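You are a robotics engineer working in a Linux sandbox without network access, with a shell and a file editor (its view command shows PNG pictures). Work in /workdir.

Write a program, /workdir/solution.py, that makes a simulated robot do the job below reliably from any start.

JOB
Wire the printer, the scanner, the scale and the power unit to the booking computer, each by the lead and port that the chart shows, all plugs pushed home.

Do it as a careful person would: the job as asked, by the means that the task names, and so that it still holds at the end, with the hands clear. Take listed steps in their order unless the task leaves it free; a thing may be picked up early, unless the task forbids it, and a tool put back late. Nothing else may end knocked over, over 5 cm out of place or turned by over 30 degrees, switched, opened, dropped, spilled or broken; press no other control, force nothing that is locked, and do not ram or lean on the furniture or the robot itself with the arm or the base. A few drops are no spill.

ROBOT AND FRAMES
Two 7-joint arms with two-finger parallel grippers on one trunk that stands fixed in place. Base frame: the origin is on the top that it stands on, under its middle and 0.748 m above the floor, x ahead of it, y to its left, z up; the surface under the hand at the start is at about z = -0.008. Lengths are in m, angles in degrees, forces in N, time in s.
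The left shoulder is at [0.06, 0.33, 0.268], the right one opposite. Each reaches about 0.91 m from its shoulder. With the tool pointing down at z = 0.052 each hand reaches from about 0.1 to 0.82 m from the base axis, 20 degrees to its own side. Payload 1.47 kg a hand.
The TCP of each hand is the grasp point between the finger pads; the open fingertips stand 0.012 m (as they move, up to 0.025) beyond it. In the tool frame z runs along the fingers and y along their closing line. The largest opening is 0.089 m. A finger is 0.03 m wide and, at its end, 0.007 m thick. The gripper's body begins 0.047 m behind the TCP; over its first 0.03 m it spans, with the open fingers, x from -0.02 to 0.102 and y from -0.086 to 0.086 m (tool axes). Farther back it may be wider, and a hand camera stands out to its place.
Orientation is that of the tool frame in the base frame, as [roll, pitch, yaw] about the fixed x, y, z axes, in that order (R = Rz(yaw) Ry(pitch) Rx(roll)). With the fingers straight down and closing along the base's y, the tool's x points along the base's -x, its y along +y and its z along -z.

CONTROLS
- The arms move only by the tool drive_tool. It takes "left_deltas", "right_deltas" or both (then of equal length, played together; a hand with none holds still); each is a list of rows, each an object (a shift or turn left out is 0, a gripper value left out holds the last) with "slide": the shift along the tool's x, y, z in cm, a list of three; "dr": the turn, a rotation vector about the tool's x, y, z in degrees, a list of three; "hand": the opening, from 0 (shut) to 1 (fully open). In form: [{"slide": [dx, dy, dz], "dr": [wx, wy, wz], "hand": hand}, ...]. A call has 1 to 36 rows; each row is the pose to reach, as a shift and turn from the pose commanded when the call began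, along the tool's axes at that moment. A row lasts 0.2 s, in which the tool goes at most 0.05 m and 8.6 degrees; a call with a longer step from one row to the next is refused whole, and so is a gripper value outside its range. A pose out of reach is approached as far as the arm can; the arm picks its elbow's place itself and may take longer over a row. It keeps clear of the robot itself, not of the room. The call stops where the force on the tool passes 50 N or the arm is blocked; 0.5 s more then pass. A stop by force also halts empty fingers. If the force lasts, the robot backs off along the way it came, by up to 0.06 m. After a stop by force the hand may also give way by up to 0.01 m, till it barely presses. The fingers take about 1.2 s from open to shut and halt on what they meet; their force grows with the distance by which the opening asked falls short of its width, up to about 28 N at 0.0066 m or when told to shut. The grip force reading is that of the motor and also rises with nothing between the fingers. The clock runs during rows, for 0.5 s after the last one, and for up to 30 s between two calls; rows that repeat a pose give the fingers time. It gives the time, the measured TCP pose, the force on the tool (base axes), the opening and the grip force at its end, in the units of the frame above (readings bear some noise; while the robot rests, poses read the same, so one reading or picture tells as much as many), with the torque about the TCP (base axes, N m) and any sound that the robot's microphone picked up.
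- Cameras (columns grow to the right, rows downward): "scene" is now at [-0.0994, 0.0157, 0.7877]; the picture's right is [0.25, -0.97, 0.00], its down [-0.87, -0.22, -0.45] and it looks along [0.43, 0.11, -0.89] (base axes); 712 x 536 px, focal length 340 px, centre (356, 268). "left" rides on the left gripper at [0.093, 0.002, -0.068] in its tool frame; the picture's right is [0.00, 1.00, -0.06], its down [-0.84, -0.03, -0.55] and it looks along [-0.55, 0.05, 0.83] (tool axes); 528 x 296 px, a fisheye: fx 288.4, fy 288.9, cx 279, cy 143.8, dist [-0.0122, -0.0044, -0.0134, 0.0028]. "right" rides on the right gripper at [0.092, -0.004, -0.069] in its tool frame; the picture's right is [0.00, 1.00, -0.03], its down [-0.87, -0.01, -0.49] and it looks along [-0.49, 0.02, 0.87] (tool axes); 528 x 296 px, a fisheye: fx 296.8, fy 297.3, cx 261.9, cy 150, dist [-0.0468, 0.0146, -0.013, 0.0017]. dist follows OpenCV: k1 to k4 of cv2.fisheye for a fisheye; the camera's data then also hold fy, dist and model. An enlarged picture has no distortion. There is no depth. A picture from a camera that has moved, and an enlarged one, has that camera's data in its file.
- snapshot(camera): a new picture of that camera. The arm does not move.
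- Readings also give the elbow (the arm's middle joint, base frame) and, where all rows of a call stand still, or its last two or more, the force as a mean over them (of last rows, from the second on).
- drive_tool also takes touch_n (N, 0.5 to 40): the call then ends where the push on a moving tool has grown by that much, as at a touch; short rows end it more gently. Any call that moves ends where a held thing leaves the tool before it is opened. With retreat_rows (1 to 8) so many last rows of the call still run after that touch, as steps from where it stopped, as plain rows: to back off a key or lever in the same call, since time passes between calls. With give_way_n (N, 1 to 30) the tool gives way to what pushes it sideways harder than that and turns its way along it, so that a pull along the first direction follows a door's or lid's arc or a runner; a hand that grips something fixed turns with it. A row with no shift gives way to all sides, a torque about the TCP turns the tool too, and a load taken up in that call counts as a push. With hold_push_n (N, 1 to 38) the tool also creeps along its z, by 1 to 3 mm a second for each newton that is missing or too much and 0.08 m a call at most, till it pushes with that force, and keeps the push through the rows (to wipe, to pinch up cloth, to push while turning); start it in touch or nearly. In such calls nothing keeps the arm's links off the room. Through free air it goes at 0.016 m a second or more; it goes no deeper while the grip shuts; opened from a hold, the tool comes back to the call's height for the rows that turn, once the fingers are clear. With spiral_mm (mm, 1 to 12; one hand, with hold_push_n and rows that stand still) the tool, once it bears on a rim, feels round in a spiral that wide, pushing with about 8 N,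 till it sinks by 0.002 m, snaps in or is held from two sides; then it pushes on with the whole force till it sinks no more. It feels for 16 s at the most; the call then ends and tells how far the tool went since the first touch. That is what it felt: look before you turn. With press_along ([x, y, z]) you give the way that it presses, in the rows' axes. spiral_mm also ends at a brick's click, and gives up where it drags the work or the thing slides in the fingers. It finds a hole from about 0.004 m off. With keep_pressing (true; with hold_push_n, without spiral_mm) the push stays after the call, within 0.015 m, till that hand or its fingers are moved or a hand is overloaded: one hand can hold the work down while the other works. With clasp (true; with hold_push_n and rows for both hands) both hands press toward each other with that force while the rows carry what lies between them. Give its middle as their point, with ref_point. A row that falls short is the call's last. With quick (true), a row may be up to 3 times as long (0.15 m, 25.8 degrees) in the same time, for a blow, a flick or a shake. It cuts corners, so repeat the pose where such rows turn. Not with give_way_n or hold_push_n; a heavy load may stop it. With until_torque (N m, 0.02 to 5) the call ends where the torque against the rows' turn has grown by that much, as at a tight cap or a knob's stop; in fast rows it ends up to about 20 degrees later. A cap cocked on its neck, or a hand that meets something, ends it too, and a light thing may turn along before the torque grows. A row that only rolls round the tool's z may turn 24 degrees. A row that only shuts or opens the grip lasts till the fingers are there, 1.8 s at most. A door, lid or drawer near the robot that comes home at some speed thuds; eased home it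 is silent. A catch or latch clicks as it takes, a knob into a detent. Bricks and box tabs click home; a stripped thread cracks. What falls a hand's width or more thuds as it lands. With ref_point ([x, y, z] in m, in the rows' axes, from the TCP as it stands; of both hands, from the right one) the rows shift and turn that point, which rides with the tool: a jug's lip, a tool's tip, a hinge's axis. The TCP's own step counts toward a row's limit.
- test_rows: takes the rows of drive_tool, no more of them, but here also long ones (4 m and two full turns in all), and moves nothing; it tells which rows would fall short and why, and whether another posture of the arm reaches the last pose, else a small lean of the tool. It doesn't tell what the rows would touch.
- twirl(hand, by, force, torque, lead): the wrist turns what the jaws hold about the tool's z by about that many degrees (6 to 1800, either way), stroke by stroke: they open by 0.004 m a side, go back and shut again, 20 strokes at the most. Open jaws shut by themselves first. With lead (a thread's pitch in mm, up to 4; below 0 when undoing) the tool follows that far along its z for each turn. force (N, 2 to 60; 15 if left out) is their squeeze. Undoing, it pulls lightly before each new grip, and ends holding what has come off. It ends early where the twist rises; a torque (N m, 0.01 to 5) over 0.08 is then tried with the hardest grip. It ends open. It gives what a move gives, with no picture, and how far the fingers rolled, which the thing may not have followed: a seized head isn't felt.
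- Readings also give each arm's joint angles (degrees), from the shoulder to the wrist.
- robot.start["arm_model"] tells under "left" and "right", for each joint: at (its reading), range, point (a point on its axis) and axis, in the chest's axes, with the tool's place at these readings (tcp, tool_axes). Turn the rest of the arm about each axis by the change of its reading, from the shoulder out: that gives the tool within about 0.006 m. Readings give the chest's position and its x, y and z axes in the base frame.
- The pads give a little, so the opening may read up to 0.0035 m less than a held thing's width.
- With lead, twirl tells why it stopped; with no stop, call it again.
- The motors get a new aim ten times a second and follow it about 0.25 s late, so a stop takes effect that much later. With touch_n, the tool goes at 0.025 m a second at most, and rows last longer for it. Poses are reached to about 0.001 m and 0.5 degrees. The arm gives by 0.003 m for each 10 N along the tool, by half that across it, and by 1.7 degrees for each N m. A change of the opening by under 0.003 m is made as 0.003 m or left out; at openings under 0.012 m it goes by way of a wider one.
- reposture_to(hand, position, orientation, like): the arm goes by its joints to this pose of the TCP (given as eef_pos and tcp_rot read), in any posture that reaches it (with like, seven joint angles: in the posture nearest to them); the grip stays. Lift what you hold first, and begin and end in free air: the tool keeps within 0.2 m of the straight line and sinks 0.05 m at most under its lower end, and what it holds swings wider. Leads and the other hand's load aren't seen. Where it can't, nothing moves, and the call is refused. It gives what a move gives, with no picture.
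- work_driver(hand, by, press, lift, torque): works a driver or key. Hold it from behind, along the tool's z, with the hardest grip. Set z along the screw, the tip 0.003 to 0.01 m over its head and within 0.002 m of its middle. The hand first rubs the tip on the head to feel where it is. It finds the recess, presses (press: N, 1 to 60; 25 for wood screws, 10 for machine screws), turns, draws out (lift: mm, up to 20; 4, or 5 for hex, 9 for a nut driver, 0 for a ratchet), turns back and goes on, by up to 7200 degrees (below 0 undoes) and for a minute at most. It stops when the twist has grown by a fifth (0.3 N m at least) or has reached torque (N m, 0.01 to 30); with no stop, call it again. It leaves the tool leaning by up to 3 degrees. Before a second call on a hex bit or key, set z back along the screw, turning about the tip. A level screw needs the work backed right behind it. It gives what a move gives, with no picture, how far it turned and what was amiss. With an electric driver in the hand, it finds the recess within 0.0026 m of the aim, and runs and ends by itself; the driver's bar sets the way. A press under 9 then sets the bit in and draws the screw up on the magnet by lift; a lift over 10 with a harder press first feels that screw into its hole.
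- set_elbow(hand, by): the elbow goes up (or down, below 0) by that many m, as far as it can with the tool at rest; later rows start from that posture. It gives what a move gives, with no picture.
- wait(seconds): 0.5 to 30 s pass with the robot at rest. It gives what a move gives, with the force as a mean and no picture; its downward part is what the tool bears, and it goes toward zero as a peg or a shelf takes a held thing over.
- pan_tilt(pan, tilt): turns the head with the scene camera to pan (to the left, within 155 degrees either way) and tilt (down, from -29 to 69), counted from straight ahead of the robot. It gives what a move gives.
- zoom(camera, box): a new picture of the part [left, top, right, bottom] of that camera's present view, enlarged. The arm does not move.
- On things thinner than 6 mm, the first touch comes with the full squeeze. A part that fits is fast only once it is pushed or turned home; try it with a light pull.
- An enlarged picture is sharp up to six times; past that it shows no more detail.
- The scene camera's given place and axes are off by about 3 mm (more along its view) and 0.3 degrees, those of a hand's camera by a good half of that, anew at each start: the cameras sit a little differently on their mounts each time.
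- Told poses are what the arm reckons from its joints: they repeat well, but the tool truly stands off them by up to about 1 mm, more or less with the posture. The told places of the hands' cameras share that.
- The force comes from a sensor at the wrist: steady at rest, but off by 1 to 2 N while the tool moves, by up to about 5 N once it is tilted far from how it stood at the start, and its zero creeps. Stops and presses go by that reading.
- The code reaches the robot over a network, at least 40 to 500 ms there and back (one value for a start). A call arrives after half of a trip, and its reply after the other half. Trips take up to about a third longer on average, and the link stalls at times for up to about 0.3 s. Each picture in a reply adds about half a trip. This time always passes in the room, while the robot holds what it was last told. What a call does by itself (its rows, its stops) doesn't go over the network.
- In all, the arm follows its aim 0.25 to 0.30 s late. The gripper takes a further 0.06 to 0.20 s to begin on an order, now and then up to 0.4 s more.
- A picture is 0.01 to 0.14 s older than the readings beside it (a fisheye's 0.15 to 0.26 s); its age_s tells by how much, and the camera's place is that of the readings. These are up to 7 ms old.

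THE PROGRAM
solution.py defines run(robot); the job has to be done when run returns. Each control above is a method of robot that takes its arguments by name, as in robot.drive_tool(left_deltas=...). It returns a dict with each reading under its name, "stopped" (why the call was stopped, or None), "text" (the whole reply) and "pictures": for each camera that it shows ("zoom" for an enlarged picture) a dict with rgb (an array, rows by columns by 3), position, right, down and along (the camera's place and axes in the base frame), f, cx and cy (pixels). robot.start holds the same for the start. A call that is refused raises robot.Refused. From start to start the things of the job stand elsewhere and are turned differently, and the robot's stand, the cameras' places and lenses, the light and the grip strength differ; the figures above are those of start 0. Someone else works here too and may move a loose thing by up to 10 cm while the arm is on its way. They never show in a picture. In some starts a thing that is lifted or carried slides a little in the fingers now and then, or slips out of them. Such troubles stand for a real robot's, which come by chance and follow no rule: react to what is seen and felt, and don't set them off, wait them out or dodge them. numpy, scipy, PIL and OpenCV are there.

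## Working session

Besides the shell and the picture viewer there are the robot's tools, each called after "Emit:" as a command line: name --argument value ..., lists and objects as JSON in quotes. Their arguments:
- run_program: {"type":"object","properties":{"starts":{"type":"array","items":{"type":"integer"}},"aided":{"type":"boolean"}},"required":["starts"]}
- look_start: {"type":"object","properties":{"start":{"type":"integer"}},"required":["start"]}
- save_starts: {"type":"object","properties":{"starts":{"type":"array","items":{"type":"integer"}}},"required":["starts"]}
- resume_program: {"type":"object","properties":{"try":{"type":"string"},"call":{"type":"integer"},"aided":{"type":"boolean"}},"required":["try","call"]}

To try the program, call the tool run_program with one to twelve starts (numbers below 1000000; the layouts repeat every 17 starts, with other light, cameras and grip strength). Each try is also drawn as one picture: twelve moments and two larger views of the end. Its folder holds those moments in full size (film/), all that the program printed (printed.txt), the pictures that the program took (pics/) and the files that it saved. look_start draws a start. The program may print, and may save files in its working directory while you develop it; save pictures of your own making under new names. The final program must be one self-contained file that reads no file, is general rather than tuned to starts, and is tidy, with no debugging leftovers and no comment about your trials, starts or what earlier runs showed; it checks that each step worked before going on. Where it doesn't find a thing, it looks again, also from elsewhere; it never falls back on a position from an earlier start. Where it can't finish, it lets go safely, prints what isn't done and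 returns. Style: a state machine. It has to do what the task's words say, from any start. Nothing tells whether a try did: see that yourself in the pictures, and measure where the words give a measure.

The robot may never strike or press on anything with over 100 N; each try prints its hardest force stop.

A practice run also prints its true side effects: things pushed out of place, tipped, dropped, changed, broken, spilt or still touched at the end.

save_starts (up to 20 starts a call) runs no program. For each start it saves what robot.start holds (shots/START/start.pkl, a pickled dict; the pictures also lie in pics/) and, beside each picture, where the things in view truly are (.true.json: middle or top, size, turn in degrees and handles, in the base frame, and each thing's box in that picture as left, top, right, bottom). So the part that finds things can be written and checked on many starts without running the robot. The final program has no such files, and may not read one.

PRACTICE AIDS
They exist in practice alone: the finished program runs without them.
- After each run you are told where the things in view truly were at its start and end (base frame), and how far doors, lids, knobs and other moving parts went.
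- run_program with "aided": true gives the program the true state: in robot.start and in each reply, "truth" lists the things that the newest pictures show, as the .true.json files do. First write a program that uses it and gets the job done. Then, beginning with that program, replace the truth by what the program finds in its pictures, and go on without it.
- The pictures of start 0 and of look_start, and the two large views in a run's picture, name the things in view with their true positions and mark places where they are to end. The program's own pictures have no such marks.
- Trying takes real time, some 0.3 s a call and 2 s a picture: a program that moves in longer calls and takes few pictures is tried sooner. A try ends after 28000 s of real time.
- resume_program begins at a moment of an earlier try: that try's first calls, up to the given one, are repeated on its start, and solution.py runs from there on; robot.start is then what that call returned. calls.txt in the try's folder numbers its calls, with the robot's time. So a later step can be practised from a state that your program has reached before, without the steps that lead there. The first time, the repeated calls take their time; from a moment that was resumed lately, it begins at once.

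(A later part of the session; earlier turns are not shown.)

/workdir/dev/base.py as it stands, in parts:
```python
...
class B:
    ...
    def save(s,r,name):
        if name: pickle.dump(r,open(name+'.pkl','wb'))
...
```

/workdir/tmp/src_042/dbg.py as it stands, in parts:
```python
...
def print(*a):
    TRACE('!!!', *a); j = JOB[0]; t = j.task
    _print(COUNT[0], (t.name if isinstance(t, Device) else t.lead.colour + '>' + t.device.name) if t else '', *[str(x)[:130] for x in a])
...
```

View /workdir/tmp/a.png

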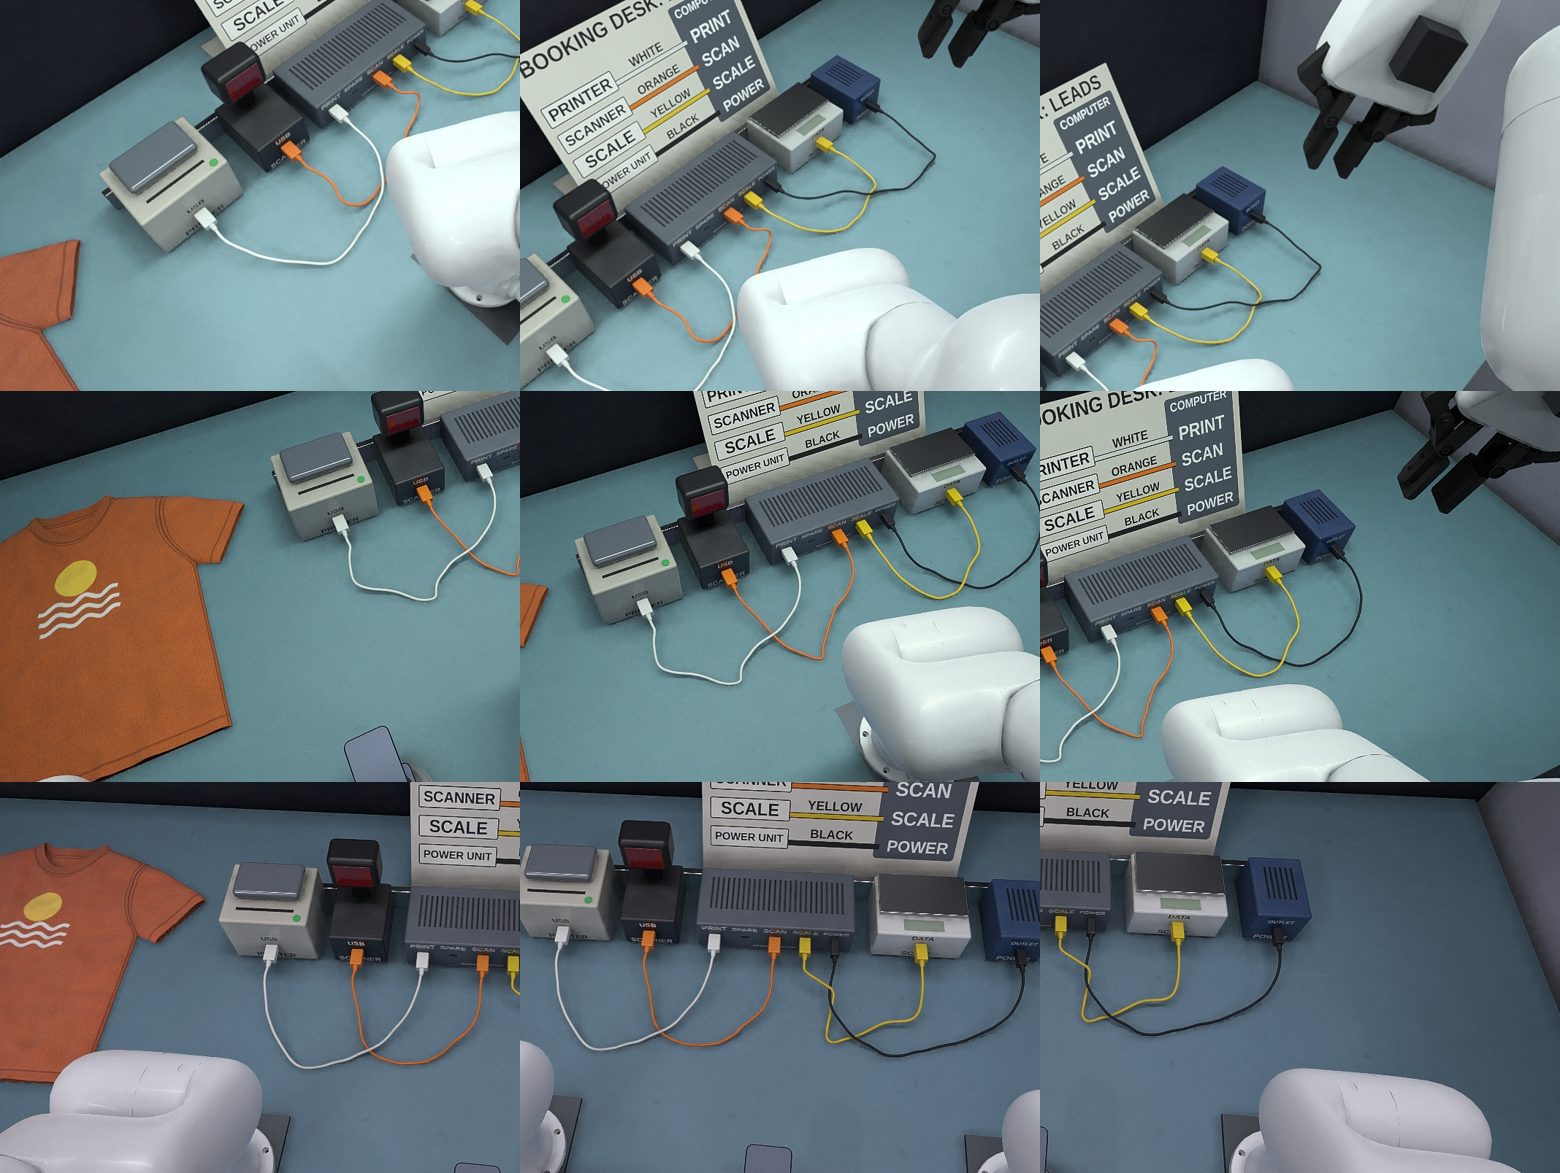

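Emit:
run_program --starts '[4014,4017,4020,4023,4025]'

```text
start 4014: the program ran to its end; ended at 1174 s after 726 calls; force stops 0; side effects: none; picture: runs/050_start4014/film.png
truly, at the start (base frame, m): white lead middle [0.199, 0.206, 0.002]; white plug middle [0.3, 0.377, 0.005], turned -60.0 degrees; white plug middle [0.212, -0.013, 0.005], turned -177.0 degrees; orange lead middle [0.29, 0.064, 0.002]; orange plug middle [0.29, 0.275, 0.005], turned 2.0 degrees; orange plug middle [0.267, -0.145, 0.005], turned 169.0 degrees; yellow lead middle [0.307, -0.119, 0.003]; yellow plug middle [0.333, 0.081, 0.006], turned -2.0 degrees; yellow plug middle [0.271, -0.315, 0.006], turned 169.0 degrees; black lead middle [0.389, -0.184, 0.002]; black plug middle [0.384, 0.042, 0.006], turned 47.0 degrees; black plug middle [0.281, -0.398, 0.006], turned 137.0 degrees; desk scanner middle [0.475, 0.155, 0.082], turned -86.0 degrees; desk scale middle [0.479, -0.261, 0.035], turned -95.0 degrees; booking computer middle [0.488, -0.039, 0.031], turned -86.0 degrees; power unit middle [0.501, -0.42, 0.034], turned -82.0 degrees
truly, at the end (base frame, m): white lead middle [0.296, 0.162, 0.016]; white plug middle [0.397, 0.285, 0.035], turned -86.0 degrees; white plug middle [0.413, 0.048, 0.035], turned -87.0 degrees; orange lead middle [0.31, 0.051, 0.016]; orange plug middle [0.406, 0.151, 0.035], turned -86.0 degrees; orange plug middle [0.419, -0.044, 0.034], turned -86.0 degrees; yellow lead middle [0.331, -0.182, 0.018]; yellow plug middle [0.424, -0.09, 0.035], turned -86.0 degrees; yellow plug middle [0.436, -0.266, 0.035], turned -86.0 degrees; black lead middle [0.323, -0.272, 0.014]; black plug middle [0.425, -0.136,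 0.035], turned -86.0 degrees; black plug middle [0.443, -0.4, 0.035], turned -86.0 degrees
All plugs are home.

start 4017: the program ran to its end; ended at 1420 s after 884 calls; force stops 0; side effects: none; picture: runs/050_start4017/film.png
truly, at the start (base frame, m): white lead middle [0.232, 0.114, -0.003]; white plug middle [0.22, 0.311, -0.001], turned 47.0 degrees; white plug middle [0.16, -0.095, -0.001], turned 178.0 degrees; orange lead middle [0.282, 0.012, -0.003]; orange plug middle [0.319, 0.214, -0.001], turned -26.0 degrees; orange plug middle [0.218, -0.169, -0.001], turned 119.0 degrees; yellow lead middle [0.335, -0.189, -0.003]; yellow plug middle [0.381, 0.006, 0.001], turned -16.0 degrees; yellow plug middle [0.226, -0.338, 0.001], turned 111.0 degrees; black lead middle [0.275, -0.232, -0.003]; black plug middle [0.263, 0.014, 0.0], turned -6.0 degrees; black plug middle [0.299, -0.477, 0.0], turned -172.0 degrees; desk scale middle [0.442, -0.269, 0.029], turned -90.0 degrees; desk scanner middle [0.425, 0.169, 0.077], turned -88.0 degrees; booking computer middle [0.465, -0.05, 0.026], turned -94.0 degrees; power unit middle [0.391, -0.428, 0.029], turned -91.0 degrees
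truly, at the end (base frame, m): white lead middle [0.302, 0.171, 0.011]; white plug middle [0.419, 0.281, 0.029], turned -94.0 degrees; white plug middle [0.402, 0.046, 0.029], turned -94.0 degrees; orange lead middle [0.302, 0.057, 0.011]; orange plug middle [0.41, 0.148, 0.029], turned -94.0 degrees; orange plug middle [0.396, -0.046, 0.03], turned -94.0 degrees; yellow lead middle [0.288, -0.168, 0.012]; yellow plug middle [0.394, -0.091, 0.029], turned -94.0 degrees; yellow plug middle [0.383, -0.266, 0.03], turned -94.0 degrees; black lead middle [0.269, -0.261, 0.009]; black plug middle [0.39, -0.138, 0.03], turned -94.0 degrees; black plug middle [0.372, -0.404, 0.03], turned -94.0 degrees
fetch_plug: a pose is out of the right arm's reach
aim_plug: the plug's tip does not meet the front where it should
All plugs are home.

start 4020: the program ran to its end; ended at 1522 s after 769 calls; force stops 0; side effects: none; picture: runs/050_start4020/film.png
truly, at the start (base frame, m): white lead middle [0.239, 0.15, 0.001]; white plug middle [0.259, 0.38, 0.003], turned -5.0 degrees; white plug middle [0.218, -0.081, 0.003], turned 175.0 degrees; orange lead middle [0.275, 0.092, 0.002]; orange plug middle [0.209, 0.29, 0.003], turned 6.0 degrees; orange plug middle [0.311, -0.113, 0.003], turned -177.0 degrees; yellow lead middle [0.372, -0.093, 0.001]; yellow plug middle [0.368, 0.11, 0.005], turned 1.0 degrees; yellow plug middle [0.376, -0.297, 0.005], turned -179.0 degrees; black lead middle [0.234, -0.041, 0.001]; black plug middle [0.18, 0.197, 0.004], turned 3.0 degrees; black plug middle [0.276, -0.279, 0.004], turned -170.0 degrees; desk scanner middle [0.449, 0.203, 0.081], turned -69.0 degrees; desk scale middle [0.475, -0.227, 0.033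], turned -92.0 degrees; booking computer middle [0.47, -0.012, 0.03], turned -87.0 degrees; waybill printer middle [0.403, 0.368, 0.053], turned -85.0 degrees
truly, at the end (base frame, m): white lead middle [0.289, 0.186, 0.015]; white plug middle [0.389, 0.308, 0.033], turned -86.0 degrees; white plug middle [0.406, 0.076, 0.033], turned -87.0 degrees; orange lead middle [0.304, 0.073, 0.015]; orange plug middle [0.4, 0.173, 0.034], turned -86.0 degrees; orange plug middle [0.414, -0.016, 0.033], turned -86.0 degrees; yellow lead middle [0.323, -0.153, 0.019]; yellow plug middle [0.419, -0.062, 0.034], turned -86.0 degrees; yellow plug middle [0.432, -0.234, 0.034], turned -86.0 degrees; black lead middle [0.318, -0.243, 0.013]; black plug middle [0.421, -0.108, 0.034], turned -86.0 degrees; black plug middle [0.441, -0.376, 0.034], turned -86.0 degrees
All plugs are home.

start 4023: the program ran to its end; ended at 1156 s after 751 calls; force stops 0; side effects: none; picture: runs/050_start4023/film.png
truly, at the start (base frame, m): white lead middle [0.164, 0.122, -0.005]; white plug middle [0.235, 0.321, -0.002], turned 14.0 degrees; white plug middle [0.18, -0.078, -0.002], turned -142.0 degrees; orange lead middle [0.292, 0.166, -0.005]; orange plug middle [0.305, 0.356, -0.002], turned -29.0 degrees; orange plug middle [0.314, -0.026, -0.002], turned 157.0 degrees; yellow lead middle [0.346, -0.072, -0.004]; yellow plug middle [0.388, 0.122, -0.001], turned -26.0 degrees; yellow plug middle [0.325, -0.271, -0.001], turned 165.0 degrees; black lead middle [0.25, -0.107, -0.004]; black plug middle [0.255, 0.138, -0.001], turned -5.0 degrees; black plug middle [0.25, -0.351, -0.001], turned -179.0 degrees; desk scanner middle [0.406, 0.244, 0.075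], turned -90.0 degrees; waybill printer middle [0.422, 0.406, 0.048], turned -111.0 degrees; desk scale middle [0.445, -0.187, 0.028], turned -95.0 degrees; booking computer middle [0.474, 0.045, 0.024], turned -92.0 degrees
truly, at the end (base frame, m): white lead middle [0.303, 0.263, 0.009]; white plug middle [0.415, 0.375, 0.028], turned -92.0 degrees; white plug middle [0.408, 0.138, 0.028], turned -92.0 degrees; orange lead middle [0.305, 0.15, 0.01]; orange plug middle [0.411, 0.237, 0.028], turned -92.0 degrees; orange plug middle [0.405, 0.046, 0.028], turned -92.0 degrees; yellow lead middle [0.304, -0.087, 0.01]; yellow plug middle [0.405, 0.0, 0.028], turned -92.0 degrees; yellow plug middle [0.4, -0.189, 0.028], turned -92.0 degrees; black lead middle [0.289, -0.177, 0.009]; black plug middle [0.402, -0.045, 0.028], turned -92.0 degrees; black plug middle [0.394, -0.324, 0.028], turned -92.0 degrees
seat_device: a pose is out of the right arm's reach
All plugs are home.

start 4025: the program ran to its end; ended at 1366 s after 731 calls; force stops 0; side effects: none; picture: runs/050_start4025/film.png
truly, at the start (base frame, m): white lead middle [0.35, 0.097, -0.004]; white plug middle [0.271, 0.31, -0.001], turned 35.0 degrees; white plug middle [0.353, -0.117, -0.001], turned 148.0 degrees; orange lead middle [0.245, 0.102, -0.004]; orange plug middle [0.233, 0.314, -0.001], turned 1.0 degrees; orange plug middle [0.26, -0.109, -0.001], turned -176.0 degrees; yellow lead middle [0.286, -0.052, -0.003]; yellow plug middle [0.265, 0.15, 0.0], turned 6.0 degrees; yellow plug middle [0.341, -0.241, 0.0], turned -137.0 degrees; black lead middle [0.272, -0.03, -0.004]; black plug middle [0.25, 0.216, 0.0], turned 3.0 degrees; black plug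 middle [0.296, -0.275, 0.0], turned -175.0 degrees; desk scanner middle [0.443, 0.233, 0.076], turned -83.0 degrees; desk scale middle [0.48, -0.18, 0.029], turned -93.0 degrees; booking computer middle [0.481, 0.038, 0.025], turned -85.0 degrees; wiring chart middle [0.645, -0.01, 0.126], turned -86.0 degrees
truly, at the end (base frame, m): white lead middle [0.288, 0.241, 0.009]; white plug middle [0.384, 0.37, 0.029], turned -85.0 degrees; white plug middle [0.405, 0.123, 0.029], turned -85.0 degrees; orange lead middle [0.302, 0.124, 0.011]; orange plug middle [0.395, 0.231, 0.028], turned -84.0 degrees; orange plug middle [0.413, 0.032, 0.029], turned -85.0 degrees; yellow lead middle [0.326, -0.099, 0.012]; yellow plug middle [0.418, -0.014, 0.029], turned -85.0 degrees; yellow plug middle [0.433, -0.187, 0.029], turned -85.0 degrees; black lead middle [0.32, -0.201, 0.009]; black plug middle [0.421, -0.06, 0.029], turned -85.0 degrees; black plug middle [0.443, -0.327, 0.029], turned -85.0 degrees
fetch_plug: a pose is out of the left arm's reach
All plugs are home.
```

```bash
cd /workdir && cmp solution.py runs/050_start4025/solution.py && cmp solution.py runs/048_start4012/solution.py && echo same && python - <<'E'
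import glob,os
from PIL import Image,ImageDraw
ds=sorted(glob.glob('runs/04[89]_start*')+glob.glob('runs/050_start*'),key=lambda d:d[-4:])
ds=[d for d in ds if d[-4:] not in('4019','4026','4028')]
W=480
ims=[]
for d in ds:
    f=sorted(glob.glob(d+'/pics/*zoom*.png'),key=lambda f:int(os.path.basename(f).split('_')[0]))[-1]
    im=Image.open(f).convert('RGB'); im=im.resize((W,int(W*im.height/im.width)))
    ImageDraw.Draw(im).text((5,im.height-15),d[-4:],(255,255,0)); ims.append(im)
h=ims[0].height
out=Image.new('RGB',(W*4,h*4))
for i,im in enumerate(ims): out.paste(im,(W*(i%4),h*(i//4)))
out.save('tmp/a.png'); print(len(ims))
E
```

```text
same
14
```

View /workdir/tmp/a.png

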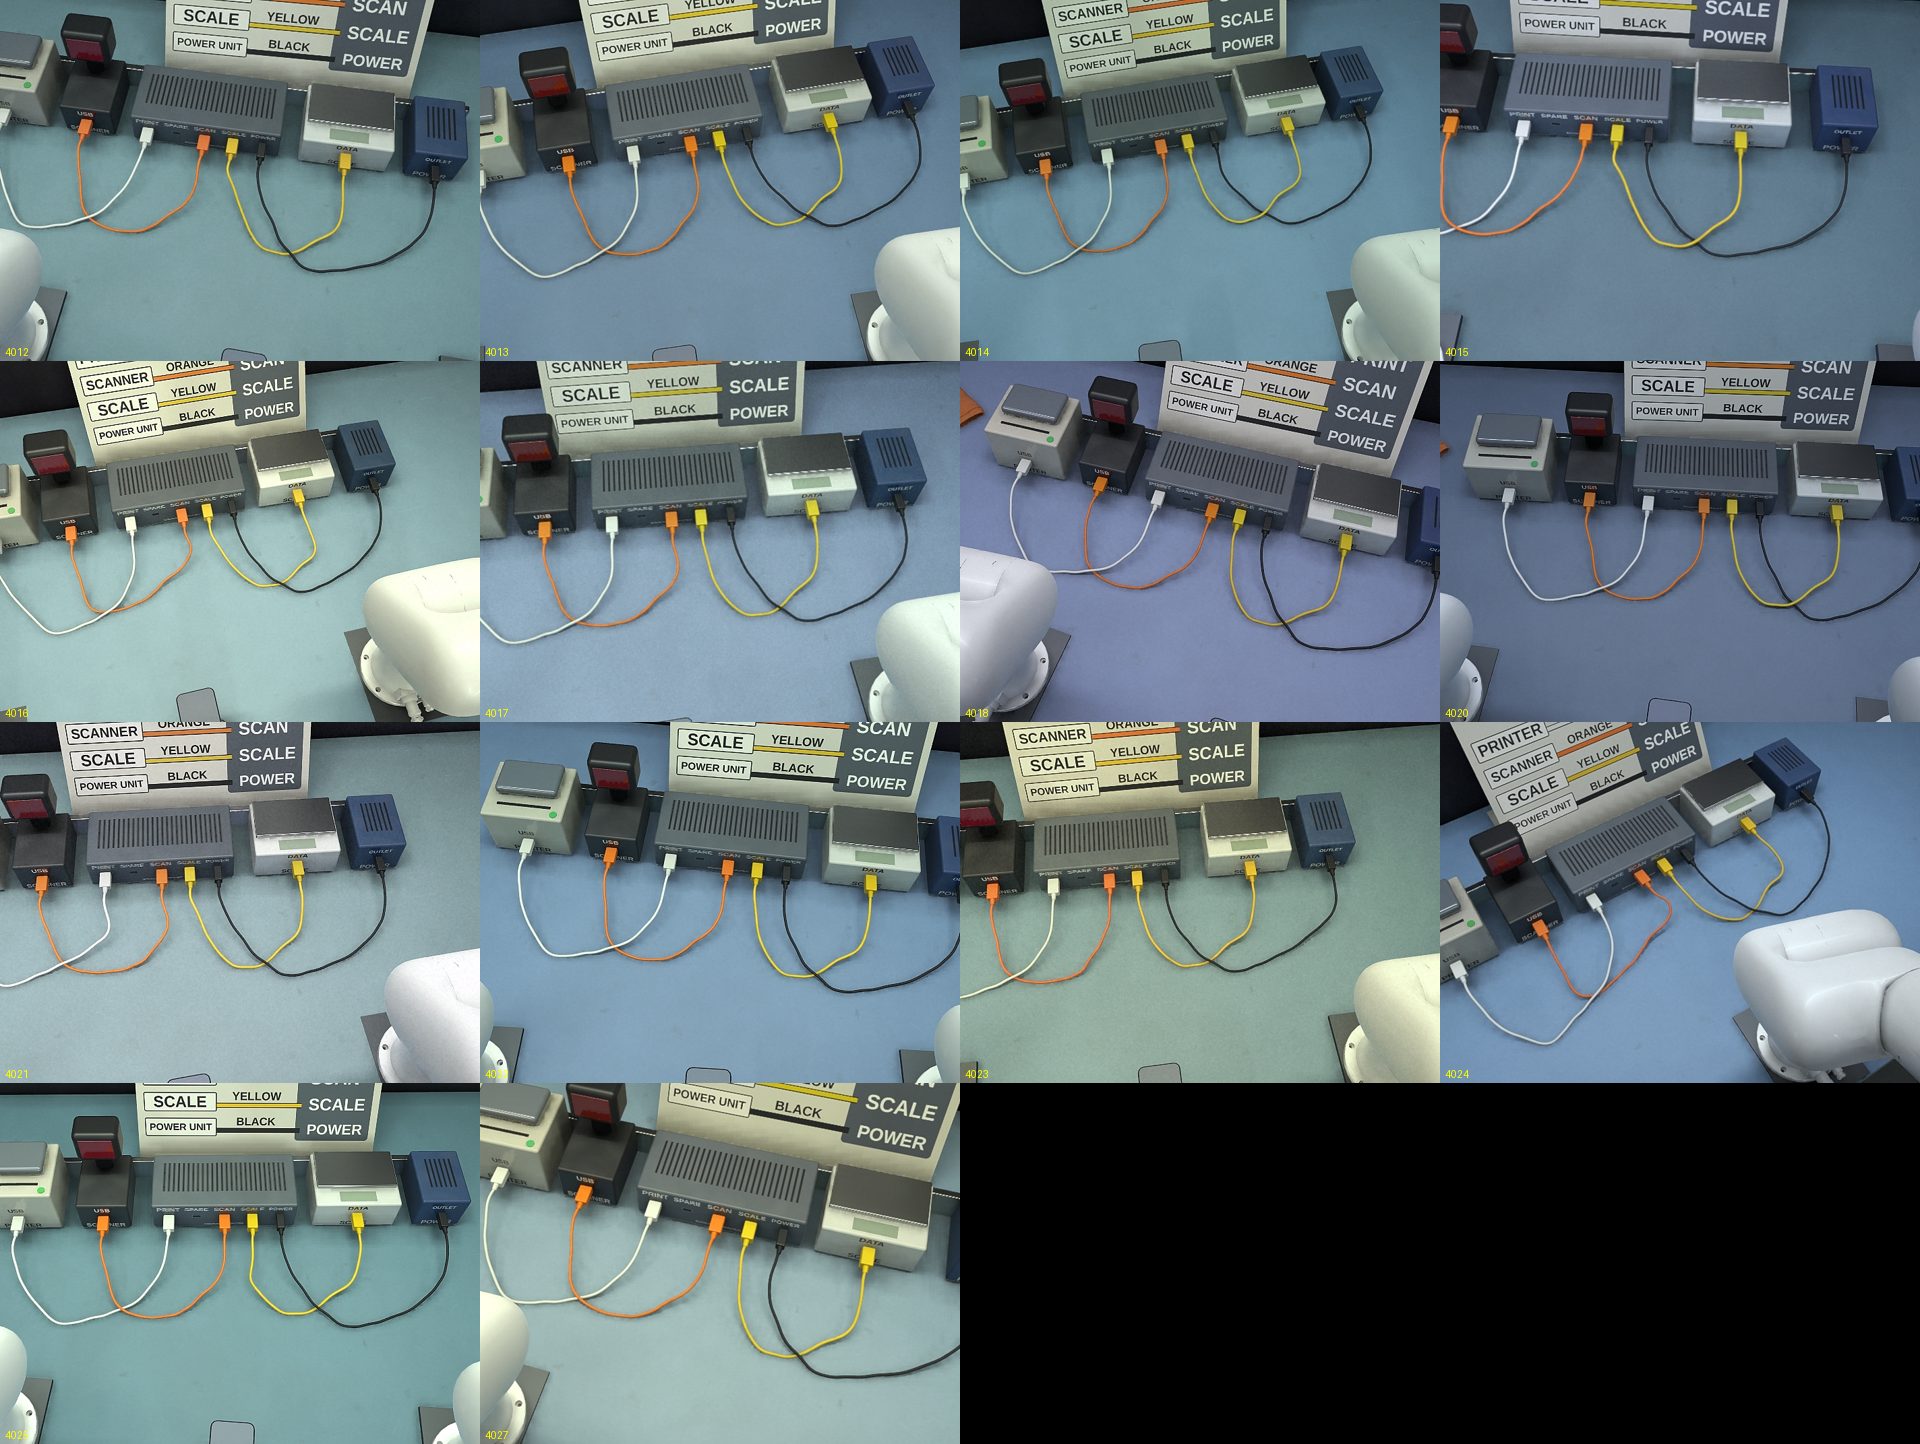

